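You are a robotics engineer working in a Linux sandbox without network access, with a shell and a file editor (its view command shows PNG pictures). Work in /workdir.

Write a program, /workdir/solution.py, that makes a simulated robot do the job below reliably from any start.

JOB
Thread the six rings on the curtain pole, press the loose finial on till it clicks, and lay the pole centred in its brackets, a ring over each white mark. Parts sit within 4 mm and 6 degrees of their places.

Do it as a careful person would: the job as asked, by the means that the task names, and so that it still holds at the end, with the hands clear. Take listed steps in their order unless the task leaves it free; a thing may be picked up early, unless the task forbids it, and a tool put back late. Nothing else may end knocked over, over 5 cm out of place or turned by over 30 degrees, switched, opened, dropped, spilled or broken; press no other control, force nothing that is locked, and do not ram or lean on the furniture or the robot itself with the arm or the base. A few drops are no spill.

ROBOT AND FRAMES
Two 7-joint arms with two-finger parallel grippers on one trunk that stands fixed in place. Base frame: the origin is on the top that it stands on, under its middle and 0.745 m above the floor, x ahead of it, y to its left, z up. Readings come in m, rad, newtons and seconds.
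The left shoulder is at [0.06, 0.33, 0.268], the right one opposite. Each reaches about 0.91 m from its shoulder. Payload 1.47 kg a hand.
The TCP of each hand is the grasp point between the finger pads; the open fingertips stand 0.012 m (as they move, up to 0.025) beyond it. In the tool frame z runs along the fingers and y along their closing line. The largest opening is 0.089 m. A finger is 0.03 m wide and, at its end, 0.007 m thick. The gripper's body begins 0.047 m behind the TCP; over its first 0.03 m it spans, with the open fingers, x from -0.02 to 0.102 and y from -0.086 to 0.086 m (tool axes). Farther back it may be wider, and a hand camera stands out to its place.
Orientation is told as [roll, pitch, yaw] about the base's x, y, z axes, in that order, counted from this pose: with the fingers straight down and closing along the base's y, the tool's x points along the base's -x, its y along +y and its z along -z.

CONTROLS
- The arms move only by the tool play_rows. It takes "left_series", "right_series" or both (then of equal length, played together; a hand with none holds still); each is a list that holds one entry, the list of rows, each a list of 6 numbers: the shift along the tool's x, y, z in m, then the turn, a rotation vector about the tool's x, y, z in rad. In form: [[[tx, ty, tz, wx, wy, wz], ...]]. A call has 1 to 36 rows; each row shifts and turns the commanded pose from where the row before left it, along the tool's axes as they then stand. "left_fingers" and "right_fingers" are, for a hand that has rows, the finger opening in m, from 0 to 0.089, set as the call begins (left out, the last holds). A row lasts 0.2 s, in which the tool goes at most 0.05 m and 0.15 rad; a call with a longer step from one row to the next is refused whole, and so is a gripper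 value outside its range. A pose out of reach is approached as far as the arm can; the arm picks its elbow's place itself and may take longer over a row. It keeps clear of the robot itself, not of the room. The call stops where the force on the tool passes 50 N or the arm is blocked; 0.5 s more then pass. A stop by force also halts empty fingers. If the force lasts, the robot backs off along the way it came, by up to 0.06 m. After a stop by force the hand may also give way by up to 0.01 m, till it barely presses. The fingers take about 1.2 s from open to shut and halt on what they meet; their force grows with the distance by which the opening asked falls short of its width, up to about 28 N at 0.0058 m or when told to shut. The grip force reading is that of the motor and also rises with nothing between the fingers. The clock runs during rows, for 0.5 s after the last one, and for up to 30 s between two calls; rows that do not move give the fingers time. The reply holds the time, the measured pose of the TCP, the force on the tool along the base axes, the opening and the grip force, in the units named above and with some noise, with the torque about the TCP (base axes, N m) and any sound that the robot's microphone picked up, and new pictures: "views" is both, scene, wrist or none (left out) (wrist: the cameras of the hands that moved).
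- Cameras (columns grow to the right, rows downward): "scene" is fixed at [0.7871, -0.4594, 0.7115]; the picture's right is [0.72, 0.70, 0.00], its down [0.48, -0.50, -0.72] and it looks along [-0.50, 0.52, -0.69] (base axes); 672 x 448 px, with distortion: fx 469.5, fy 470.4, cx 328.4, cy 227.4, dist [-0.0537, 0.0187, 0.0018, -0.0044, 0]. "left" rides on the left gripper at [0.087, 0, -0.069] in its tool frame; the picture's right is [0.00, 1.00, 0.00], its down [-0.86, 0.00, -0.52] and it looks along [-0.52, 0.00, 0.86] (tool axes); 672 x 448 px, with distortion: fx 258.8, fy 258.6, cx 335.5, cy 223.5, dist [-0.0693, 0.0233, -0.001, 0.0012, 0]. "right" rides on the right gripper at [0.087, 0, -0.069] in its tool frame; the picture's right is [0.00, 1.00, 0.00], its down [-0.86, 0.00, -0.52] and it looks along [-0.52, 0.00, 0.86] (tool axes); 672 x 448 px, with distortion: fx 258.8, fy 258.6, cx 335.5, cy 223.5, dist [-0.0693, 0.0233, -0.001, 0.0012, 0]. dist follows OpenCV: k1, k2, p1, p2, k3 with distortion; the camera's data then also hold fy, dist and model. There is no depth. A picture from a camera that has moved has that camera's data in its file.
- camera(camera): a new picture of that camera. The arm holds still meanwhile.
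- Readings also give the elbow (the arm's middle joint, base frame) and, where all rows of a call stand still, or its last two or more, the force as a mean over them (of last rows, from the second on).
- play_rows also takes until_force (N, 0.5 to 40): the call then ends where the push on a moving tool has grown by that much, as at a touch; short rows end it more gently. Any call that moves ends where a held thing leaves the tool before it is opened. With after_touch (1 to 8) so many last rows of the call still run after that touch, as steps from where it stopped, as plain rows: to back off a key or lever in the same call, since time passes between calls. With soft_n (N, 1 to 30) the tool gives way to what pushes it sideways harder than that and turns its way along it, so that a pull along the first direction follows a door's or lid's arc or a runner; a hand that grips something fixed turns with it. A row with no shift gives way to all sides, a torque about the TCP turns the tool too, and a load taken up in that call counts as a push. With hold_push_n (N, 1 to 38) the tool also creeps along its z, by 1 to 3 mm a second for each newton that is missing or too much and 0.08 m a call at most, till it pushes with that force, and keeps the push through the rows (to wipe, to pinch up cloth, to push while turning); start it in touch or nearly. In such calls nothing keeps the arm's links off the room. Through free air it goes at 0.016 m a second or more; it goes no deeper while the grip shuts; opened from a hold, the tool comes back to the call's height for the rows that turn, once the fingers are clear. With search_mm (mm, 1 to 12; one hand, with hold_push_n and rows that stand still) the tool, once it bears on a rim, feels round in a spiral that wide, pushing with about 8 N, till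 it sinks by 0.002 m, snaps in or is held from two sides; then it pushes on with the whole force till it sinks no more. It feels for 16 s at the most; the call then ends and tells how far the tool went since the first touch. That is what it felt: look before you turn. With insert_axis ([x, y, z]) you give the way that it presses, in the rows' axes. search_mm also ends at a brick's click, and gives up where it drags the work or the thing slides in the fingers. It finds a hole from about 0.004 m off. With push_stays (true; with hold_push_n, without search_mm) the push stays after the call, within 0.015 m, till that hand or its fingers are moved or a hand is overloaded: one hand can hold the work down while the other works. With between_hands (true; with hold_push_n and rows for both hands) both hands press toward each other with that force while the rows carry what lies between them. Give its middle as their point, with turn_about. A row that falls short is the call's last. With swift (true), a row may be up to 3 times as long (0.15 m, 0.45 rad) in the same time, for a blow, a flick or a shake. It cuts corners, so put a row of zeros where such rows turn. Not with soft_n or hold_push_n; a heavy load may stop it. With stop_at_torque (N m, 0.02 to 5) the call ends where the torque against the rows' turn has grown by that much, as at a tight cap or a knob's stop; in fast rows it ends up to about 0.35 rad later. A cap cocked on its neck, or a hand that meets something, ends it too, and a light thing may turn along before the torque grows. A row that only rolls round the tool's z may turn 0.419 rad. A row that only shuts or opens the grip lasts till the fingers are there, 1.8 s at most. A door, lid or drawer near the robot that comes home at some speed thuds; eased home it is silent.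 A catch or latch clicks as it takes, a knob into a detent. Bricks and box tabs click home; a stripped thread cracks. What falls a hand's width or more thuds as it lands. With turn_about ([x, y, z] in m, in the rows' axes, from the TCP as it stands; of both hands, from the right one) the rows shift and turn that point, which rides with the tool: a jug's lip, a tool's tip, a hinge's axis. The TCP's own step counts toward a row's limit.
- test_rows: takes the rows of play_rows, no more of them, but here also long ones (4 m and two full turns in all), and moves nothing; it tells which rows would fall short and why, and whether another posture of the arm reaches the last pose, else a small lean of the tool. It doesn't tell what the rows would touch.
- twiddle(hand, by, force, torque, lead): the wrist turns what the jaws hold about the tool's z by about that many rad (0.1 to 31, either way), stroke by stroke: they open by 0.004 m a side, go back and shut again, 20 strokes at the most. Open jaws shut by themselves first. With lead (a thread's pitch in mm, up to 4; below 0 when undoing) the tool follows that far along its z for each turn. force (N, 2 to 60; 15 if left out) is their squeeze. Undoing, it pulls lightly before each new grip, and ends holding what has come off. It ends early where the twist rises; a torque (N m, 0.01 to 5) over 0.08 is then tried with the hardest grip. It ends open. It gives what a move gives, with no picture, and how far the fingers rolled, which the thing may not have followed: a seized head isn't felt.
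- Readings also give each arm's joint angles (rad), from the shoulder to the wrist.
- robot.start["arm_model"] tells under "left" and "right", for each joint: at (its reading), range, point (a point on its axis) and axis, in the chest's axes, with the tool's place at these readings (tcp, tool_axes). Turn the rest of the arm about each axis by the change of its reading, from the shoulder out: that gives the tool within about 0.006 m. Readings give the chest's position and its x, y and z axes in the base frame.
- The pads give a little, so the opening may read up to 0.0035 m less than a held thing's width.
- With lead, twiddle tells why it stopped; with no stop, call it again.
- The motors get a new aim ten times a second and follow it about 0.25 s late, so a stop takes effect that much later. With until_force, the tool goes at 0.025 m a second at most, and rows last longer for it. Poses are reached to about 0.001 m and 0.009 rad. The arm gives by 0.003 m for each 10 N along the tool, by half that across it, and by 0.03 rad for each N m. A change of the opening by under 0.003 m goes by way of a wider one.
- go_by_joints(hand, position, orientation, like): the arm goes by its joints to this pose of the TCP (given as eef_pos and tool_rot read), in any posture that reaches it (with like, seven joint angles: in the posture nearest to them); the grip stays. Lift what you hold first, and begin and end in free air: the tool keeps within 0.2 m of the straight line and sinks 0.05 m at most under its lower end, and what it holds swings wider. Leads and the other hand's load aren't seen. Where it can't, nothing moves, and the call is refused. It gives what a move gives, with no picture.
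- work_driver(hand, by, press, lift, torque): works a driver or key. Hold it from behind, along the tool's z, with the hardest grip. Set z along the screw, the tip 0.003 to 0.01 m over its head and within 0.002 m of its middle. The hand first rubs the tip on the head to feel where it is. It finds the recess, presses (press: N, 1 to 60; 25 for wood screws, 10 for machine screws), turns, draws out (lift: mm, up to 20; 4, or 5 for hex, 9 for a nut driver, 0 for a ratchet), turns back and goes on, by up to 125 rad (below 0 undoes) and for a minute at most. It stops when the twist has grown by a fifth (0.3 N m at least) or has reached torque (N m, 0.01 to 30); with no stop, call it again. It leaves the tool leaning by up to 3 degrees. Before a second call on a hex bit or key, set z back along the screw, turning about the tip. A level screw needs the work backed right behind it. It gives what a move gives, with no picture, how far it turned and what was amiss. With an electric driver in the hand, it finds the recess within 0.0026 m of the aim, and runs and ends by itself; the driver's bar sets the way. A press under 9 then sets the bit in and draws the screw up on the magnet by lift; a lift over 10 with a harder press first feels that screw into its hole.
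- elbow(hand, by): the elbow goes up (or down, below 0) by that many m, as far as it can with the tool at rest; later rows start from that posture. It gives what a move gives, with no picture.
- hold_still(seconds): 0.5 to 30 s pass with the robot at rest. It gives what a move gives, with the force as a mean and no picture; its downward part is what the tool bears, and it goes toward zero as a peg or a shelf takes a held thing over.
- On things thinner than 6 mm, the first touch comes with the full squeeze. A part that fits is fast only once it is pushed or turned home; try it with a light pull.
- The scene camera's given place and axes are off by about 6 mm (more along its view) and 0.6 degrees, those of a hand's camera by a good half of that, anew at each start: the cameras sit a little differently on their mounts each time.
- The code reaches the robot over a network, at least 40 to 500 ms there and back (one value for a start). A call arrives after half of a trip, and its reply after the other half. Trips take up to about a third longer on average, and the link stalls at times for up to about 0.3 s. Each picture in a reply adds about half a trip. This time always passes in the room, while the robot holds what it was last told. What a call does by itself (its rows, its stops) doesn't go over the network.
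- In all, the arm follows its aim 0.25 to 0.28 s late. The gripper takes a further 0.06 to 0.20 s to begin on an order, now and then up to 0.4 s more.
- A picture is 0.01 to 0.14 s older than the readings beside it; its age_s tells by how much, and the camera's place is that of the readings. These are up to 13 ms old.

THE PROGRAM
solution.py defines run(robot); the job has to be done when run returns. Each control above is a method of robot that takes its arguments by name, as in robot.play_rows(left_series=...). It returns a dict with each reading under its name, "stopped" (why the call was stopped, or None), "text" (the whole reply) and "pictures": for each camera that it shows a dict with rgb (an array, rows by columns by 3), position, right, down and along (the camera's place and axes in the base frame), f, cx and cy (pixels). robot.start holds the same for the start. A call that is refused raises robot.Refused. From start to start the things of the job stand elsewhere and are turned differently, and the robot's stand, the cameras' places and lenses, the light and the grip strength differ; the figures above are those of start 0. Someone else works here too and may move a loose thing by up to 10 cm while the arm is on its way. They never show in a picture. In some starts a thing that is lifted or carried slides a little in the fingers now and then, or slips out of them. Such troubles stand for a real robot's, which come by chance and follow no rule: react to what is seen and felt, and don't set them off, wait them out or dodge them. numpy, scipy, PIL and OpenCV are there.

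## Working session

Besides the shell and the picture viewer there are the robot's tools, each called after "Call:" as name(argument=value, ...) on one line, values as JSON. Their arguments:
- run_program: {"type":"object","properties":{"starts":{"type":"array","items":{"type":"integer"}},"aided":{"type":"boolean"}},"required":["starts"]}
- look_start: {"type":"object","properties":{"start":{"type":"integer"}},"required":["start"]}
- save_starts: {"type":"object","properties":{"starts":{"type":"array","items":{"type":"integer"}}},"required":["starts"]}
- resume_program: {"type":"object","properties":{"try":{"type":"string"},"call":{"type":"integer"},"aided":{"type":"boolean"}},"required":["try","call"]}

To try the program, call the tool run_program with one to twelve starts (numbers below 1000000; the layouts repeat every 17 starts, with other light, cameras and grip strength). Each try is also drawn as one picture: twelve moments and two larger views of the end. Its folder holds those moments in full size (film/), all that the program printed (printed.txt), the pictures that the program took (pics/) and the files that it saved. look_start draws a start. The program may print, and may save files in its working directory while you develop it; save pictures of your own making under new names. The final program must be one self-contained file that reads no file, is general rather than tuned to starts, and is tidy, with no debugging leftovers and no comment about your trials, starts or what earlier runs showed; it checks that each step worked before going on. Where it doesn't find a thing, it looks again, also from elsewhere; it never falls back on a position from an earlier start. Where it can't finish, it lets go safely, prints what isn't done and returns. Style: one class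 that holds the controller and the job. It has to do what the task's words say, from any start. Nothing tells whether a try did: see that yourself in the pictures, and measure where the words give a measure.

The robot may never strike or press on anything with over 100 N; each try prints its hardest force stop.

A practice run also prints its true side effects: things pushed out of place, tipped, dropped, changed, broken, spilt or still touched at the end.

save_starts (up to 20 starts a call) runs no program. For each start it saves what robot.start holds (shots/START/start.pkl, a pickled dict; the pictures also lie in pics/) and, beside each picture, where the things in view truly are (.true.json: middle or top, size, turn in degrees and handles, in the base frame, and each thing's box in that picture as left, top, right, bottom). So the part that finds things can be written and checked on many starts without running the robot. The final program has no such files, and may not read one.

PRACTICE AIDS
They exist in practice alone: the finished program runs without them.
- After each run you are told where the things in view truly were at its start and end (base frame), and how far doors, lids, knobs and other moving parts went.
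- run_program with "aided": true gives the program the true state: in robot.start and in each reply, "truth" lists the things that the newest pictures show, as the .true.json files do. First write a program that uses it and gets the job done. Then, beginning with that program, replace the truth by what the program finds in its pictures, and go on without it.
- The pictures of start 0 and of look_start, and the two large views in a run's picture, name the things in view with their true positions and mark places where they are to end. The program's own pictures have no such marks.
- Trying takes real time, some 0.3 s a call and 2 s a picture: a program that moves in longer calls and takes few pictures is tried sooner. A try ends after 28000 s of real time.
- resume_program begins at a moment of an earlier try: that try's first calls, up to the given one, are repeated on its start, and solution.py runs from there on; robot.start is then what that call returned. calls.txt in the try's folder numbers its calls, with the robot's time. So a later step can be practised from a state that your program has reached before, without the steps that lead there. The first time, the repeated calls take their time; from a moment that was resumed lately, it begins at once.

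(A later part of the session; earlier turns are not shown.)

```bash
cd /workdir && cat dev/p2.py
```

```text
def ring_aims(places, shift):
    """The places on the pole nearest to the marks that the rings can slide to while it lies shifted so."""
    stops = vec(-COLLAR - 0.003, -FORK - shift, FORK - shift, COLLAR + 0.003)
    bays = np.searchsorted(stops[1:3], places)
    aims = np.clip(MARKS, stops[bays] + 0.013, stops[bays + 1] - 0.013)
    for bay in range(3):
        group = np.flatnonzero(bays == bay)
        for k in group[1:]:
            aims[k] = max(aims[k], aims[k - 1] + 0.025)
        for n, k in enumerate(group[::-1]):
            aims[k] = min(aims[k], stops[bay + 1] - 0.013 - 0.025 * n)
    return aims


def strays(places):
    """Which rings would be on the wrong side of a bracket, or on one, if the pole lay centred."""
    beyond = (np.abs(places) - FORK) * np.where(np.abs(MARKS) > FORK, 1, -1)
    return (beyond < 0.011) | ((np.abs(MARKS) > FORK) & (places * MARKS < 0))


def choose_shift(places):
    """How far off centre to lay the pole: not at all once every ring is on its own side of the brackets."""
    def cost(shift):
        room = np.abs(np.abs(places + shift) - FORK).min()
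        crowding = 1000 * max(0.0115 - room, 0) + 100 * max(0.015 - room, 0)
        return crowding + strays(ring_aims(places, shift)).sum() - 5 * abs(shift)

    return min(np.arange(-0.032, 0.0321, 0.001), key=cost) if strays(places).any() else 0.0


def stroke(axes, about, angle):
    """Tool axes at the start and end of a turn by that angle, which lies mostly on its positive side."""
    return [turn(about * (0.2 * abs(angle) + part * angle)) @ axes for part in (-0.5, 0.5)]


# ---------------------------------------------------------------- the robot at work

class CurtainPoleJob:
    """The controller and the job. A step that goes wrong raises RuntimeError and is tried again."""

    def __init__(self, robot):
        self.robot = robot
        self.readings = dict(robot.start)
        self.mounts = {}
        self.balances = {}
        self.batten = None
        self.held = {LEFT: None, RIGHT: None}
        self.rack = None
        self.pole = None
        self.finial = None
        self.ring_places = None
        self.clicked = False
        self.capped = False
        self.laid = False
        self.rollings = 0
        self.ring_passes = 0

    # ------------------------------------------------------------ moving

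    def call(self, control, **arguments):
        """Use a control, keep its readings and notice what has left a hand."""
        try:
            reply = getattr(self.robot, control)(**arguments)
        except self.robot.Refused as refusal:
            raise RuntimeError(f'the robot refused a move ({refusal})') from refusal
        self.readings.update(reply)
        self.clicked |= 'snap' in reply['text'] or 'click' in reply['text']
        for hand, part in self.held.items():
            if part and self.readings[hand + '_width'] < 0.6 * part.width:
                self.held[hand] = None
                raise RuntimeError(f'the {hand} hand lost what it held')
        return reply

    def pose(self, hand):
        axes = Rotation.from_euler('xyz', self.readings[hand + '_tool_rot']).as_matrix() @ DOWN
        return vec(*self.readings[hand + '_eef_pos']), axes

    def at(self, x, y, z):
        """A place given from the batten's middle: ahead, to the left, and above the table."""
        return vec(*self.batten[:2], 0) + self.heading() @ vec(x, y, z)

    def heading(self):
        return turn(Z * self.batten[2])

    def rows_to(self, hand, goal, axes, point, step):
        """Rows that take a point of the tool straight to the goal, turning the way that the wrist allows."""
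        position, start_axes = self.pose(hand)
        start = position + start_axes @ point
        yaw0, lean0, _ = yaw_and_lean(hand, position, start_axes)
        yaw1, lean1, _ = yaw_and_lean(hand, goal - axes @ point, axes)
        swing = abs(yaw1 - yaw0) + norm(lean1 - lean0)
        count = int(max((norm(goal - start) + swing * norm(point)) / step, swing / min(0.14, 0.03 + 3 * step))) + 1
        rows, last_axes = [], start_axes
        for t in np.arange(1, count + 1) / count:
            next_axes = turn(Z * (yaw0 + t * (yaw1 - yaw0))) @ turn(lean0 + t * (lean1 - lean0)) @ DOWN
            next_position = start + t * (goal - start) - next_axes @ point
            rows.append([*((next_position - position) @ last_axes).tolist(),
                         *Rotation.from_matrix(last_axes.T @ next_axes).as_rotvec().tolist()])
            position, last_axes = next_position, next_axes
        return rows + [[0.0] * 6]

    def miss(self, hand, goal, axes, point):
        position, now = self.pose(hand)
        return norm(position + now @ point - goal) + 0.15 * angle_of(now.T @ axes)

    def play(self, hand, rows, **options):
        """Play any number of rows. Returns False where a touch that was asked for ended them."""
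        for first in range(0, len(rows), 36):
            stop = self.call('play_rows', **{hand + '_series': [rows[first:first + 36]]}, **options)['stopped']
            if stop and 'as was asked' in stop:
                return False
            if stop:
                raise RuntimeError(f'the {hand} arm was stopped ({stop})')
        return True

    def move(self, hand, goal, axes=None, point=0 * Z, step=0.045, touch=None, fingers=None, exact=False, strict=True):
        """Take a point of the tool to the goal. Returns False where a touch of that many newtons ended the move.

        One reading may be noise, so a touch counts once it is felt again at the same place.
        """
        axes = self.pose(hand)[1] if axes is None else axes
        options = {} if touch is None else {'until_force': touch}
        if fingers is not None:
            options[hand + '_fingers'] = fingers
        touches = []
        for _ in range(3 if exact else 1):
            while not self.play(hand, self.rows_to(hand, goal, axes, point, step), **options):
                touches.append(self.pose(hand)[0])
                if len(touches) > 3 or (len(touches) > 1 and norm(touches[-1] - touches[-2]) < 0.0025):
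                    return False
            if touches or self.miss(hand, goal, axes, point) < 0.0005:
                break
        if strict and self.miss(hand, goal, axes, point) > 0.02:
            raise RuntimeError(f'the {hand} arm fell short')
        return True

    def shift(self, hand, by, **options):
        return self.move(hand, self.pose(hand)[0] + by, **options)

    def travel(self, hand, goal, axes, point=0 * Z, **options):
        """Move through free air, rising first where the hand is down among the things."""
        height = self.pose(hand)[0][2]
        if height < 0.125:
            self.shift(hand, (0.135 - height) * Z, step=0.03)
        return self.move(hand, goal, axes, point, **options)

    def park(self, hand):
        self.travel(hand, self.at(0.03, SIDE[hand] * 0.44, 0.26), facing(180), strict=False,
                    step=0.03 if self.held[hand] else 0.045)

    def set_fingers(self, hand, opening):
        self.call('play_rows', **{hand + '_series': [[[0.0] * 6]], hand + '_fingers': opening})
        return self.readings[hand + '_width']

    def release(self, hand, opening):
        """Open the fingers and draw them back."""
        self.held[hand] = None
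        self.set_fingers(hand, opening)
        self.shift(hand, -0.06 * self.pose(hand)[1][:, 2], step=0.02)

    def note_held(self, hand, part):
        """Keep a part's place in the axes of the hand that holds it."""
        position, axes = self.pose(hand)
        self.held[hand] = body((part.origin - position) @ axes, part.axis @ axes)
        self.held[hand].width = self.readings[hand + '_width']

    def where_held(self, hand):
        position, axes = self.pose(hand)
        return body(position + axes @ self.held[hand].origin, axes @ self.held[hand].axis)

    # ------------------------------------------------------------ looking

    def look(self, camera):
        view = make_view(camera, self.call('camera', camera=camera)['pictures'][camera], self.balances.get(camera))
        return remounted(view, self.mounts.get(camera, np.zeros(6)))

    def look_from(self, hand, eye, axes):
        self.travel(hand, eye, axes, CAMERA, strict=False, fingers=None if self.held[hand] else OPEN)
        return self.look(hand)

    def look_over(self, hand, eye, yaw=180, pitch=0):
        """A picture from a place and at a yaw that count from the batten."""
        return self.look_from(hand, self.at(*eye), self.heading() @ facing(yaw, pitch))

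    def search(self, hand, near=None):
        """Overviews from one place after another, the first above where the thing should be."""
        if near is not None:
            yield self.look_from(hand, vec(near[0] + 0.08, near[1], 0.32), facing(180))
        for x, y in ((0.16, 0.3), (0.16, 0.0), (0.04, 0.4), (0.02, 0.1), (0.12, -0.15)):
            yield self.look_over(hand, (x, SIDE[hand] * y, 0.36))
        yield self.look('scene')

    def find_batten(self):
        for x, y in ((0.46, -0.12), (0.52, -0.28), (0.5, 0.02), (0.38, -0.12), (0.6, -0.15)):
            view = self.look_from(RIGHT, vec(x, y, 0.38), facing(180))
            guess = see_batten(view)
            if guess is not None:
                batten, _, support = fit_batten([view], guess, (8, 5, 3, 2))
                if support > 0.4:
                    self.batten, self.balances[RIGHT] = batten, view.balance
                    return
        raise RuntimeError('the batten was not found')

    def check_batten(self, views):
        """Follow the batten, which is loose, in pictures that show some of its marks."""
        batten, _, support = fit_batten(views, self.batten, (6, 3, 2))
        if support > 0.2:
            self.batten = batten
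        return support > 0.2

    def survey(self):
        """Turn both hands to the middle of their range, find the batten and calibrate the cameras on its marks."""
        for hand, position in ((RIGHT, [0.33, -0.5, 0.28]), (LEFT, [0.36, 0.3, 0.28])):
            self.call('go_by_joints', hand=hand, position=position, orientation=[0.0, 0.0, np.pi],
                      like=[0, 0, 0, 2.1, 0, 1.2, 0])
        self.find_batten()
        views = []
        for hand in (RIGHT, LEFT):
            views.append(self.look_over(hand, (0.05, 0, 0.3)))
            self.balances[hand] = views[-1].balance
            views += [self.look_over(hand, (0.01, -0.12, 0.23), 90), self.look_over(hand, (0.14, 0, 0.22), 180, -20),
                      self.look_over(hand, (0.01, 0.12, 0.23), 270)]
            self.park(hand)
        batten, mounts, support = fit_batten(views, self.batten, (10, 10, 6, 4, 2, 2), (LEFT, RIGHT))
        if support < 0.5:
            raise RuntimeError('the cameras could not be calibrated')
        self.batten, self.mounts = batten, mounts

    def find_rack(self):
        """The row of six standing rings, with its axis pointing to the robot."""
        for view in self.search(LEFT, self.at(0.05, 0.3, 0)):
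            guess = see_rack(view)
            if guess is None:
                continue
            close = [self.look_from(LEFT, guess.origin + (0.0, 0.0, 0.2), facing(270)),
                     self.look_from(LEFT, guess.origin + (0.14, -0.02, 0.2), facing(180))]
            rack, scores = fit_rack(close, guess)
            rack.scores = scores
            if scores.min() > 0.2:
                rack.axis = -rack.axis
                return rack
        raise RuntimeError('six rings standing in a row were not found')

    def far_end(self):
        return CAPPED_END if self.capped else BARE_END

    def find_pole(self, hand):
        """Find the pole wherever it lies. Returns the pictures that it was measured in."""
        for view in self.search(hand, self.at(0.1, 0, 0) if self.pole is None else self.pole.origin):
            guess = see_pole(view, 0.04)
            if guess is None:
                continue
            yaw = np.degrees(np.arctan2(-guess.axis[0], guess.axis[1]))
            axes, ahead = facing(180 + yaw), turn(Z * yaw * DEG) @ X
            middle = guess.origin * (1, 1, 0) + SIDE[hand] * 0.03 * guess.axis
            views = [self.look_from(hand, middle + x * ahead + z * Z, axes) for x, z in ((0.11, 0.27), (0.0, 0.31))]
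            pole = fit_pole(views, guess, self.far_end())
            if pole:
                self.pole = pole
                return views
        raise RuntimeError('the pole was not found')

    def find_rings(self, views):
        rings = fit_rings(views, self.pole)
        if len(rings) < len(MARKS):
            raise RuntimeError(f'only {len(rings)} rings were seen on the pole')
        self.ring_places = np.array([ring.place for ring in rings])
        return rings

    def loose_brass(self, view, margin):
        """The view without the brass of the brackets and the pole, and a margin round them."""
        pole = self.where_held(LEFT) if self.held[LEFT] else self.pole
        places = np.arange(-BALL, BALL if self.capped else TIP, 0.004)
        radii = np.select([np.abs(places) > TIP + 0.012, np.abs(places) > COLLAR], [BALL_RADIUS, 0.012], POLE_RADIUS)
        view = without(view, pole.origin + places[:, None] * pole.axis, radii + margin)
        parts = np.array([(x, fork + y, z, radius) for fork in (-FORK, FORK) for x, y, z, radius in BRACKET])
        return without(view, np.array([self.at(*part[:3]) for part in parts]), parts[:, 3] + margin)

    def find_finial(self):
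        for view in self.search(RIGHT, self.at(0.06, -0.27, 0) if self.finial is None else self.finial.origin):
            guess = see_finial(self.loose_brass(view, 0.004))
            if guess is None:
                continue
            views = [self.loose_brass(self.look_from(RIGHT, guess * (1, 1, 0) + eye, facing(180)), 0.002)
                     for eye in ((0.12, 0.04, 0.21), (0.04, -0.04, 0.23))]
            finial = fit_finial(views, guess)
            if finial:
                self.finial = finial
                return
        raise RuntimeError('the loose finial was not found')

    def measure_held_pole(self, views):
        """Find how the pole now sits in the left hand, in which it may have slid or tipped."""
        pole, shape = self.where_held(LEFT), SHAFT + FIXED_END + self.far_end()
        grip = pole.origin - self.held[LEFT].origin @ self.held[LEFT].axis * pole.axis
        pivot, slides = self.pose(LEFT)[1][:, 1], np.arange(-0.02, 0.021, 0.004)[:, None]
        tipped = [best_place(views, 'brass', shape, grip + (pole.origin - grip + slides * pole.axis) @ tip.T, [tip @ pole.axis])
                  for tip in (turn(pivot * angle * DEG) for angle in np.arange(-24, 24.1, 1.5))]
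        guesses = (pole, max(tipped, key=lambda found: found[1])[0])
        pole, support = max((refine(views, 'brass', shape, guess, 0.005, 0.05, (10, 6, 3, 2, 2)) for guess in guesses),
                            key=lambda found: found[1])
        pole.support = support
< truncated lines 305-342 >
...elf.move(hand, spot, axes, depth * Z, step=0.004, touch=4) \
                and self.miss(hand, spot, axes, depth * Z) > 0.006:
            self.shift(hand, -0.05 * axes[:, 2], step=0.02)
            raise RuntimeError('the fingers met something beside the pole')
        return spot, axes, depth

    def shut_on_pole(self, hand):
        if not 0.012 < self.set_fingers(hand, 0.0) < 0.019:
            self.release(hand, 0.034)
            raise RuntimeError('the fingers missed the pole')

    def take_pole(self):
        """Pick the pole up with the left hand; a bare one far back and leaning, so that all rings fit on in reach."""
        bare = self.ring_places is None
        self.reach_round_pole(LEFT, -0.07 if bare else self.free_stretch(0 if self.capped else -0.04), 30 if bare else 0)
        self.shut_on_pole(LEFT)
        self.note_held(LEFT, self.pole)
        self.laid = False
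        self.shift(LEFT, (0.135 - self.pole.origin[2]) * Z, step=0.012)

    def carry(self, middle, axis, step=0.025, **options):
        """Take the held pole's middle to a place and its axis to a direction, with the hand above it."""
        grip = self.held[LEFT]
        axes = frame(axis) @ frame(grip.axis, -Z).T
        place = -grip.origin @ grip.axis
        try:
            return self.move(LEFT, middle + place * axis, axes, grip.origin + place * grip.axis, step, **options)
        finally:
            if self.held[LEFT]:
                self.pole = self.where_held(LEFT)

    def thread_rings(self):
        """Push the pole's tip through the whole row of rings as they stand in their holders."""
        if not self.held[LEFT]:
            self.park(RIGHT)
            self.rack = self.find_rack()
            self.find_pole(LEFT)
            self.take_pole()
        rack = self.rack

        def middle(tip, lift=0.0):
            return rack.origin + (tip - TIP) * rack.axis + (0.0025 + lift) * Z

        self.carry(middle(RACK[0] - 0.025, 0.1), rack.axis)
        self.carry(middle(RACK[0] - 0.025, 0.045), rack.axis, 0.02)
        self.look_from_side(rack)
        for tip in (RACK[0] - 0.015, RACK[2] + 0.015, RACK[5] + 0.034):
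            views = [self.look(RIGHT), self.look(LEFT)]
            self.measure_held_pole(views)
            now = (self.pole.origin - rack.origin) @ rack.axis + TIP
            self.carry(middle(now), rack.axis, 0.008, exact=True)
            if not self.carry(middle(tip), rack.axis, 0.005, touch=3):
                self.carry(middle(RACK[0] - 0.025), rack.axis, 0.005)
                raise RuntimeError('the pole met a ring')
        views = [self.look(RIGHT), self.look(LEFT)]
        pole = self.measure_held_pole(views)
        centres = rack.origin - RACK[:, None] * rack.axis
        places = (centres - pole.origin) @ pole.axis
        off_axis = norm(centres - pole.origin - places[:, None] * pole.axis)
        self.dbg = contrast(views[:1], 'wood', RING, centres, rack.axis), off_axis
        if off_axis.max() > SAG + 0.001 or places.max() > COLLAR - 0.008:
            raise RuntimeError('the pole is not through all rings')
        self.ring_places = np.sort(places)

    def look_from_side(self, rack):
        axes = frame(-rack.axis)
        self.travel(RIGHT, rack.origin + axes @ vec(0.11, -0.28, 0.16), axes @ facing(90, -32), CAMERA,
                    strict=False, fingers=OPEN)

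    # ------------------------------------------------------------ the finial

    def take_finial(self):
        """Pick the finial up by its ball, from above; a lying one with its mouth toward the camera."""
        self.find_finial()
        finial = self.finial
        axes = facing(180)
        if finial.axis[2] > -0.7:
            axes = frame(-unit(finial.axis * (1, 1, 0))) @ DOWN
            in_range = yaw_and_lean(RIGHT, finial.origin, axes)[2]
            axes = turn(Z * (np.clip(in_range, 22 * DEG, 338 * DEG) - in_range)) @ axes
        self.travel(RIGHT, finial.origin + 0.09 * Z, axes, 0.01 * Z, fingers=0.05)
        self.move(RIGHT, finial.origin + 0.05 * Z, axes, 0.01 * Z, step=0.02, exact=True)
        view = self.look(RIGHT)
        self.dbg = contrast([view], 'brass', BEAD, finial.origin, Z)[0]
        if self.dbg < 0.4:
            raise RuntimeError('the finial is no longer where it was')
        self.move(RIGHT, finial.origin, axes, 0.01 * Z, step=0.004, touch=4)
        if not 0.03 < self.set_fingers(RIGHT, 0.0) < 0.037:
            self.release(RIGHT, 0.06)
            raise RuntimeError('the fingers missed the finial')
        self.note_held(RIGHT, finial)
        self.held[RIGHT].origin[1] = 0
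        self.shift(RIGHT, (0.15 - finial.origin[2]) * Z, step=0.015)

    def measure_held_finial(self, view):
        """Find how the finial now sits in the right hand; its distance from the camera is kept as it was gripped."""
        finial = self.where_held(RIGHT)
        axes = frame(unit(finial.origin - view.eye), self.pose(RIGHT)[1][:, 1])
        finial, support = refine([view], 'brass', FINIAL, finial, (0.0002, 0.003, 0.001), 0.1, (12, 6, 3, 2, 2), axes)
        finial.support = support
        self.note_held(RIGHT, finial)
        return finial

    def offer_finial(self, depth, aside=(0, 0), step=0.03, **options):
        """Hold the finial in line with the pole, its mouth so far over the tip and so far to the side and up."""
        pole, grip = self.where_held(LEFT), self.held[RIGHT]
        own = frame(pole.axis)
        axes = frame(-pole.axis, own[:, 2] + 0.6 * own[:, 1]) @ frame(grip.axis, CAMERA - grip.origin).T
        goal = pole.origin + own @ vec(TIP - depth, *aside)
        return self.move(RIGHT, goal, axes, grip.origin + MOUTH * grip.axis, step, **options)

    def finial_depth(self):
        pole, finial = self.where_held(LEFT), self.where_held(RIGHT)
        return TIP - (finial.origin + MOUTH * finial.axis - pole.origin) @ pole.axis

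    def press_finial(self):
        """Hold the pole out with its tip to the right and press the finial on."""
        if not self.held[RIGHT]:
            self.take_finial()
        if not self.held[LEFT]:
            self.park(RIGHT)
            self.find_rings(self.find_pole(LEFT))
            self.take_pole()
        self.travel(RIGHT, self.at(0.07, -0.25, 0.2), facing(200), step=0.03)
        pole = self.where_held(LEFT)
        if pole.origin[2] < 0.1:
            self.carry(pole.origin + 0.04 * Z, pole.axis, 0.005)
            self.carry(pole.origin * (1, 1, 0) + 0.14 * Z, pole.axis, 0.015)
        self.carry(self.at(0.07, 0.21, 0.15), self.heading() @ -Y)
        self.offer_finial(-0.09, (0, 0.03))
        views = [self.look(LEFT)]
        for aside in ((0.04, -0.015), (-0.035, 0.03)):
            self.offer_finial(-0.035, aside)
            views.append(self.look(RIGHT))
        self.measure_held_finial(views[-1])
        self.measure_held_pole(views)
        self.clicked = False
        for aside in ((0, 0), (0.0006, 0.001), (-0.0006, -0.001), (0.001, -0.0006), (-0.001, 0.0006)):
            self.offer_finial(-0.005, aside, 0.01, exact=True)
            self.offer_finial(SOCKET + 0.002, aside, 0.001, touch=2)
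            if not self.clicked and self.finial_depth() > 0.004:
                self.offer_finial(SOCKET + 0.008, aside, 0.001, touch=5)
            self.dbg = aside, self.finial_depth()
            if self.clicked:
                self.capped = True
                self.release(RIGHT, 0.06)
                self.park(RIGHT)
                return
            self.shift(RIGHT, (self.finial_depth() + 0.008) * self.pole.axis, step=0.003)
        self.offer_finial(-0.06)
        raise RuntimeError('the finial did not click')

    # ------------------------------------------------------------ the brackets

    def lay_pole(self):
        """Lower the pole into the brackets so that no ring comes down on one."""
        shift, along = choose_shift(self.ring_places), self.heading() @ Y
        self.park(RIGHT)
        if self.where_held(LEFT).axis @ along < -0.5:
            self.carry(self.at(0.06, 0.1, 0.15), self.heading() @ -X)
        self.carry(self.at(0.035, shift, SEAT + 0.06), along)
        views = [self.look_over(RIGHT, (0.23, -0.28, 0.25), 180, -20), self.look(LEFT)]
        if not self.check_batten(views[1:]):
            raise RuntimeError('the batten is no longer where it was')
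        self.measure_held_pole(views)
        along = self.heading() @ Y
        self.carry(self.at(0, shift, SEAT + 0.055), along, 0.01, exact=True)
        if self.carry(self.at(0, shift, SEAT + 0.024), along, 0.005, touch=3, exact=True):
            self.carry(self.at(0, shift, SEAT), along, 0.002, touch=3)
        if self.pole.origin[2] > SEAT + 0.006:
            self.carry(self.at(0, shift, SEAT + 0.06), along, 0.01)
            raise RuntimeError('the pole came down on something')
        self.laid = True
        self.release(LEFT, 0.034)
        self.park(LEFT)

    def inspect(self):
        """Measure batten, pole and rings in the brackets from the front. None if the pole isn't seated there."""
        views = [self.look_over(RIGHT, (0.13, y, 0.19), 180, -28) for y in (-0.14, 0.0, 0.14)]
        views.append(self.look_over(RIGHT, (0.03, 0.0, 0.3)))
        if not self.check_batten(views):
            self.find_batten()
            raise RuntimeError('the batten has moved')
        pole = fit_pole(views, body(self.at(0, 0, SEAT), self.heading() @ Y), CAPPED_END)
        if pole is None or max(norm(np.cross(self.at(0, y, SEAT) - pole.origin, pole.axis)) for y in (-FORK, FORK)) > 0.004:
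            return None
        self.pole = pole
        rings = self.find_rings(views)
        fit_eyelets([self.loose_brass(view, 0.001) for view in views], rings)
        for ring in rings:
            ring.y = (ring.origin - self.at(0, 0, 0)) @ self.heading() @ Y
            ring.skew = np.arccos(min(ring.axis @ pole.axis, 1))
        return rings

    def pole_shift(self):
        return (self.pole.origin - self.at(0, 0, 0)) @ self.heading() @ Y

    def settle_pole(self, slide, roll):
        """Slide the pole along in its brackets and roll it, stroke by stroke; the rings roll along on it."""
        spot, upright, depth = self.reach_round_pole(RIGHT, self.free_stretch(0), 0)
        axis = self.pole.axis
        strokes = int(abs(roll) / (75 * DEG)) + 1
        start, end = stroke(upright, axis, roll / strokes)
        for _ in range(strokes):
            self.move(RIGHT, spot, start, depth * Z, 0.02, exact=True)
            self.shut_on_pole(RIGHT)
            self.move(RIGHT, spot + 0.0015 * Z, start, depth * Z)
            spot = spot + slide / strokes * axis
            self.move(RIGHT, spot + 0.0015 * Z, end, depth * Z, 0.015)
            self.move(RIGHT, spot, end, depth * Z, 0.001)
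            self.set_fingers(RIGHT, 0.03)
        self.move(RIGHT, spot, upright, depth * Z, 0.02)
        self.shift(RIGHT, 0.06 * Z, step=0.02)

    def set_ring(self, ring, y, roll):
        """Pinch a ring at its front, which squares it, lift it off the pole a little and set it down at y, rolled."""
        start, end = stroke(self.heading() @ facing(180), self.heading() @ Y, roll)
        beside_fork = min(abs(abs(place) - FORK) for place in (ring.y, y)) < 0.022
        point = vec(-0.0312 if beside_fork else -0.0297, 0, 0.0165)
        centre, goal = self.at(0, ring.y, SEAT - SAG), self.at(0, y, SEAT - SAG)
        self.travel(RIGHT, centre, start, point + 0.055 * Z, fingers=0.018, exact=True)
        if self.move(RIGHT, centre, start, point, 0.005, touch=3, exact=True) \
                and 0.004 < self.set_fingers(RIGHT, 0.0) < 0.016:
            self.move(RIGHT, centre + 0.004 * Z, start, point, 0.004)
            self.move(RIGHT, goal + 0.004 * Z, end, point, 0.012, exact=True)
            self.move(RIGHT, goal + 0.0003 * Z, end, point, 0.002)
        self.release(RIGHT, 0.016)

    def set_rings(self, rings, aims, rolls, chosen):
        """Set the chosen rings in an order in which none has to pass another."""
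        down = [k for k in chosen if aims[k] <= rings[k].y]
        for k in down + [k for k in chosen if k not in down][::-1]:
            self.set_ring(rings[k], aims[k], rolls[k])

    def arrange(self):
        """Look at the pole in its brackets and do the next thing that it lacks. True once it lacks nothing."""
        rings = self.inspect() if self.laid else None
        if rings is None:
            self.park(RIGHT)
            self.find_rings(self.find_pole(LEFT))
            self.take_pole()
            return False
        shift = self.pole_shift()
        places, astray = self.ring_places, strays(self.ring_places)
        aims = ring_aims(places, shift)
        if strays(aims).sum() < astray.sum() and np.diff(np.where(astray, aims, places)).min() > 0.02:
            self.set_rings(rings, aims + shift, np.zeros(6), np.flatnonzero(astray))
            return False
        if astray.any() and np.abs(aims - places).max() > 0.005:
            self.set_rings(rings, aims + shift, np.zeros(6), np.flatnonzero(np.abs(aims - places) > 0.003))
            return False
        if abs(shift) > 0.008 or astray.any():
            self.park(RIGHT)
            self.take_pole()
            return False
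        rolls = np.array([ring.roll for ring in rings])
        common = min(rolls, key=lambda roll: np.abs(np.sin((rolls - roll) / 2)).sum()) if self.rollings < 3 else 0
        if abs(common) > 12 * DEG or abs(shift) > 0.002:
            self.rollings += abs(common) > 12 * DEG
            self.settle_pole(-shift, -common * (RING_RADIUS - TUBE) / POLE_RADIUS)
            return False
        slack = 1 if self.ring_passes < 2 else 1.5
        rolls *= self.ring_passes < 3 and abs(rolls).max() < 60 * DEG
        amiss = [k for k, ring in enumerate(rings)
                 if abs(ring.y - MARKS[k]) > 0.0018 * slack or ring.skew > 3.2 * DEG * slack or abs(rolls[k]) > 5 * DEG]
        self.ring_passes += 1
        self.set_rings(rings, MARKS, np.clip(-rolls, -35 * DEG, 35 * DEG), amiss)
        return not amiss

    # ------------------------------------------------------------ the whole job

    def next_step(self):
        """Do the first step that is still open. True once the job is done."""
        if not self.mounts:
            self.survey()
        elif self.ring_places is None:
            self.thread_rings()
        elif not self.capped:
            self.press_finial()
        elif self.held[LEFT]:
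            self.lay_pole()
        else:
            return self.arrange()
        return False

    def run(self):
        setbacks = 0
        for _ in range(22):
            try:
                if self.next_step():
                    self.park(RIGHT)
                    print('Done.')
                    return
            except RuntimeError as setback:
                print(f'Setback: {setback}.')
                setbacks += 1
                if setbacks > 5:
                    break


def run(robot):
    CurtainPoleJob(robot).run()
```

View /workdir/tmp/a.png

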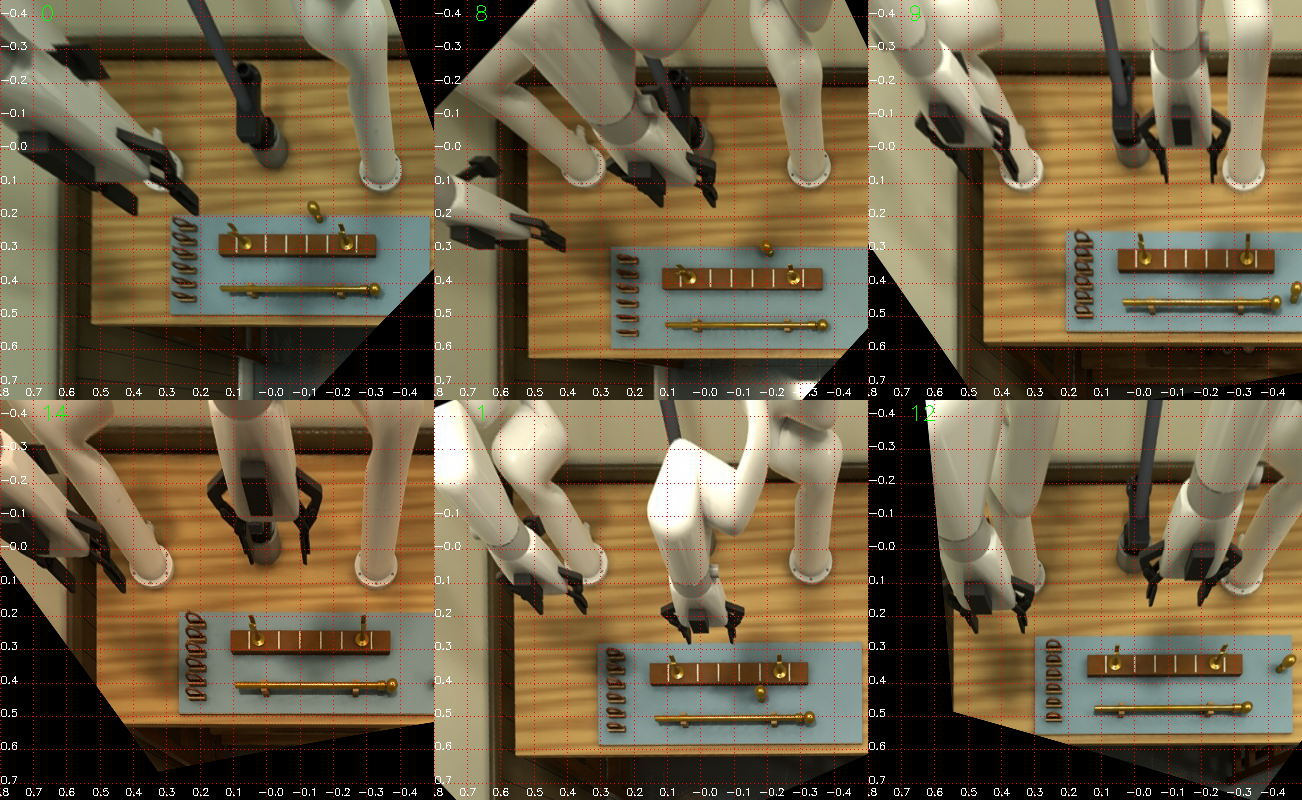

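```bash
cd /workdir && sed -n 300,346p dev/p2.py; cat dev/dbg.py; cat dev/mk.py dev/ed.py dev/ov.py
```

```text
                  for tip in (turn(pivot * angle * DEG) for angle in np.arange(-24, 24.1, 1.5))]
        guesses = (pole, max(tipped, key=lambda found: found[1])[0])
        pole, support = max((refine(views, 'brass', shape, guess, 0.005, 0.05, (10, 6, 3, 2, 2)) for guess in guesses),
                            key=lambda found: found[1])
        pole.support = support
        if support < 0.15:
            raise RuntimeError('the pole was not seen in the hand')
        self.note_held(LEFT, pole)
        self.pole = pole
        return pole

    # ------------------------------------------------------------ the pole

    def free_stretch(self, balance):
        """The place on the pole near its balance point where rings leave room for the fingers."""
        places = np.arange(-0.115, 0.116, 0.002)
        room = np.abs(places[:, None] - self.ring_places).min(1)
        return places[np.argmax(np.minimum(room, 0.036) - 0.05 * np.abs(places - balance))]

    def grasp_axes(self, hand, place, lean):
        """The place on the pole, tool axes across it with the camera toward its fixed finial, and the grip's depth."""
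        spot = self.pole.origin + place * self.pole.axis
        axes = frame(self.pole.axis) @ facing(0, lean)
        if self.capped and abs(yaw_and_lean(hand, spot, axes)[2] - np.pi) > 150 * DEG:
            axes = frame(-self.pole.axis) @ facing(0, lean)
        room = (spot[2] - BOARD_TOP - 0.002) / np.cos(lean * DEG) - 0.015 * np.tan(lean * DEG)
        return spot, axes, max(0.011 if lean else 0.008, FINGERTIP - room)

    def reach_round_pole(self, hand, place, lean):
        """Bring the open fingers round the pole, after a last look that it is still there."""
        spot, axes, depth = self.grasp_axes(hand, place, lean)
        self.travel(hand, spot + 0.05 * Z, axes, (depth + 0.05) * Z, fingers=0.034)
        self.move(hand, spot, axes, (depth + 0.05) * Z, step=0.02)
        view = self.look(hand)
        pole, support = refine([view], 'brass', SHAFT + FIXED_END + self.far_end(), self.pole,
                               (0.001, 0.003, 0.0002), (0.01, 0.001), (8, 4, 2))
        pole.support = support
        if support < 0.25 or norm(pole.origin - self.pole.origin) > 0.005:
            raise RuntimeError('the pole is no longer where it was')
        self.pole = pole
        spot, axes, depth = self.grasp_axes(hand, place, lean)
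        self.move(hand, spot, axes, (depth + 0.035) * Z, step=0.01, exact=True)
        if not self.move(hand, spot, axes, depth * Z, step=0.004, touch=4) \
                and self.miss(hand, spot, axes, depth * Z) > 0.006:
            self.shift(hand, -0.05 * axes[:, 2], step=0.02)
            raise RuntimeError('the fingers met something beside the pole')
        return spot, axes, depth


# ======== dev wrapper
import pickle, traceback
np.set_printoptions(precision=1, suppress=True, linewidth=220)
class Dbg(CurtainPoleJob):
    dbg = None; rack = None; tr = {}; ncall = 0; depth = 0
    def call(self, control, **a):
        self.ncall += 1
        r = CurtainPoleJob.call(self, control, **a)
        for l in r['text'].split('\n'):
            if 'heard' in l or 'short' in l or 'reach' in l or 'clear of' in l: print('   >> [%d]' % self.ncall, l[:130])
        if 'pictures' in r and r['pictures'] and r.get('truth') is not None:
            new = {}
            for t in r['truth']: new.setdefault(t['name'], []).append(t)
            self.tr = {**self.tr, **new}
        return r
    def look(self, camera):
        v = CurtainPoleJob.look(self, camera); v.n = self.ncall
        return v
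    def move(self, hand, goal, axes=None, point=0 * Z, *a, **k):
        ok = CurtainPoleJob.move(self, hand, goal, axes, point, *a, **k)
        p, R = self.pose(hand); e = p + R @ point - goal
        if not ok: self.say('   touch', hand, e * 1e3, self.readings[hand + '_ft_force'], self.readings[hand + '_moment'])
        elif norm(e) > 0.004: self.say('   off', hand, e * 1e3, self.readings[hand + '_joint angles'])
        return ok
    def say(self, *a): print('[%d %.0fs]' % (self.ncall, self.readings['clock']), *a)
    def perr(self, p):
        t = self.tr.get('curtain pole')
        if not t: return ''
        t = t[0]; c = p.origin - 0.019 * p.axis
        return 'err %s tilt %.1f/%s yaw %.1f/%s' % ((c - t['centre']) * 1e3, np.degrees(np.arccos(p.axis[2])), t['tilt'], np.degrees(np.arctan2(p.axis[1], p.axis[0])), t['yaw'])
    def ferr(self, f):
        t = self.tr.get('loose finial')
        if not t: return ''
        t = t[0]; return 'err %s tilt %.1f/%s' % ((f.origin + 0.011 * f.axis - t['centre']) * 1e3, np.degrees(np.arccos(-f.axis[2])), t['tilt'])
    def survey(self):
        CurtainPoleJob.survey(self); self.say('survey', self.batten * 1e3, {k: v * 1e3 for k, v in self.mounts.items()}, {k: np.array(v) * 100 for k, v in self.balances.items()})
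    def find_rack(self):
        r = CurtainPoleJob.find_rack(self); self.say('rack', (r.origin - self.at(0, 0, 0)) * 1e3, r.axis * 1e3, r.scores * 100); return r
    def find_pole(self, hand):
        v = CurtainPoleJob.find_pole(self, hand); self.say('pole', (self.pole.origin - self.at(0, 0, 0)) * 1e3, self.perr(self.pole), '%.2f %.2f' % (self.pole.score, self.pole.support)); return v
    def find_finial(self):
        CurtainPoleJob.find_finial(self); f = self.finial; self.say('finial', (f.origin - self.at(0, 0, 0)) * 1e3, self.ferr(f), '%.2f %.2f' % (f.score, f.support))
    def reach_round_pole(self, *a):
        r = CurtainPoleJob.reach_round_pole(self, *a); self.say('round', a, '%.2f' % self.pole.support); return r
    def measure_held_pole(self, views):
        o = self.where_held(LEFT); p = CurtainPoleJob.measure_held_pole(self, views)
        self.say(' held pole', 'tip moved', (p.origin + TIP * p.axis - o.origin - TIP * o.axis) * 1e3, self.perr(p), '%.2f' % p.support); return p
    def measure_held_finial(self, view):
        o = self.where_held(RIGHT); p = CurtainPoleJob.measure_held_finial(self, view)
        self.say(' held finial', 'moved', (p.origin - o.origin) * 1e3, (p.axis - o.axis) * 57.3, self.ferr(p), '%.2f' % p.support); return p
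    def finial_depth(self):
        d = CurtainPoleJob.finial_depth(self); self.say('  depth %.1f' % (d * 1e3), self.clicked, self.readings['right_ft_force']); return d
    def take_finial(self):
        CurtainPoleJob.take_finial(self); self.say('took finial %.2f' % self.dbg)
    def thread_rings(self):
        CurtainPoleJob.thread_rings(self); self.say('threaded', self.ring_places * 1e3, self.dbg[0] * 100, self.dbg[1] * 1e3)
    def lay_pole(self):
        CurtainPoleJob.lay_pole(self); self.say('laid', (self.pole.origin - self.at(0, 0, 0)) * 1e3)
    def inspect(self):
        r = CurtainPoleJob.inspect(self)
        self.say('inspect', self.batten * 1e3, 'shift %.1f' % (self.pole_shift() * 1e3), self.perr(self.pole))
        if r:
            print('    y', np.array([x.y for x in r]) * 1e3, 'skew', np.degrees([x.skew for x in r]), 'roll', np.degrees([x.roll for x in r]), 'sc', [int(x.score * 100) for x in r], [int(x.roll_score * 100) for x in r])
            t = sorted(self.tr.get('curtain ring', []), key=lambda t: t['centre'][1])
            if t: print('    T', np.array([x['centre'][1] - self.batten[1] for x in t]) * 1e3, 'yaw', [x['yaw'] for x in t], 'tilt', [x['tilt'] for x in t])
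        return r
    def next_step(self):
        st = {k: v for k, v in vars(self).items() if k not in ('robot', 'readings')}
        pickle.dump(st, open('state_%03d.pkl' % self.ncall, 'wb'))
        return CurtainPoleJob.next_step(self)

RESUME = None
def run(robot):
    job = Dbg(robot)
    if RESUME: vars(job).update(pickle.loads(RESUME))
    try: job.run()
    except Exception: traceback.print_exc(limit=-4); print(traceback.format_exc(limit=-4))
import sys
s=open('dev/p1.py').read()+open('dev/p2.py').read()
open('sol.py','w').write(s)
if len(sys.argv)>1 and sys.argv[1]=='final': open('solution.py','w').write(s)
else:
    d=open('dev/dbg.py').read()
    if len(sys.argv)>1: d=d.replace('RESUME = None','RESUME = %r'%open(sys.argv[1],'rb').read())
    open('solution.py','w').write(s+d)
def sub(f,*pairs):
    s=open(f).read()
    for a,b in zip(pairs[::2],pairs[1::2]):
        assert s.count(a)==1,(s.count(a),a)
        s=s.replace(a,b)
    open(f,'w').write(s)
def between(f,a,b,new):
    s=open(f).read(); i=s.index(a); j=s.index(b,i+1); open(f,'w').write(s[:i]+new+s[j:])
P1,P2,DB='dev/p1.py','dev/p2.py','dev/dbg.py'
import sys,pickle,json,glob,os; sys.path.insert(0,'.')
import sol; from sol import *
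np.set_printoptions(precision=1,suppress=True,linewidth=200)
def state(run,n=None):
    fs=sorted(glob.glob(f'runs/{run}/state_*.pkl'),key=lambda f:int(f.split('_')[-1][:-4]))
    if n is not None: fs=[f for f in fs if int(f.split('_')[-1][:-4])<=n]
    return pickle.load(open(fs[-1],'rb'))
def pics(run,a,b):
    fs=sorted([f for f in glob.glob(f'runs/{run}/pics/*.png') if not os.path.basename(f).startswith('000')],key=lambda f:int(os.path.basename(f).split('_')[0]))
    cs=[int(l.split()[0]) for l in open(f'runs/{run}/calls.txt') if l.strip().endswith('camera')]
    cs=cs[len(cs)-len(fs):]
    return [f for f,c in zip(fs,cs) if a<=c<=b]
def view(f,st):
    p=json.load(open(f[:-4]+'.json')); p['rgb']=cv2.imread(f)[...,::-1]; cam=f[:-4].split('_')[-1]
    return remounted(make_view(cam,p,st['balances'].get(cam)),st['mounts'].get(cam,np.zeros(6)))
def views(run,a,b):
    st=state(run,b); return [view(f,st) for f in pics(run,a,b)]
def crop(v,centre,half,s=4,pts=None,m=None):
    c=project(v,np.asarray(centre)[None])[0]; x0,y0=(c-half).astype(int); hx,hy=np.broadcast_to(half,2)
    src=v.rgb if m is None else np.repeat(v.maps[m][...,None]*255,3,2)
    M=np.float32([[s,0,(0.5-x0)*s-0.5],[0,s,(0.5-y0)*s-0.5]])
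    im=cv2.warpAffine(src,M,(2*hx*s,2*hy*s),flags=cv2.INTER_CUBIC).clip(0,255).astype(np.uint8)
    if pts is not None:
        for q in project(v,pts): cv2.circle(im,tuple(int(t) for t in (q-[x0,y0]+.5)*s),1,(0,255,0),-1)
    return im
def save(rows,f='tmp/a.png'):
    rows=[np.hstack(r) for r in rows]; w=max(r.shape[1] for r in rows)
    cv2.imwrite(f,np.vstack([np.pad(r,((0,0),(0,w-r.shape[1]),(0,0))) for r in rows])[...,::-1])
```

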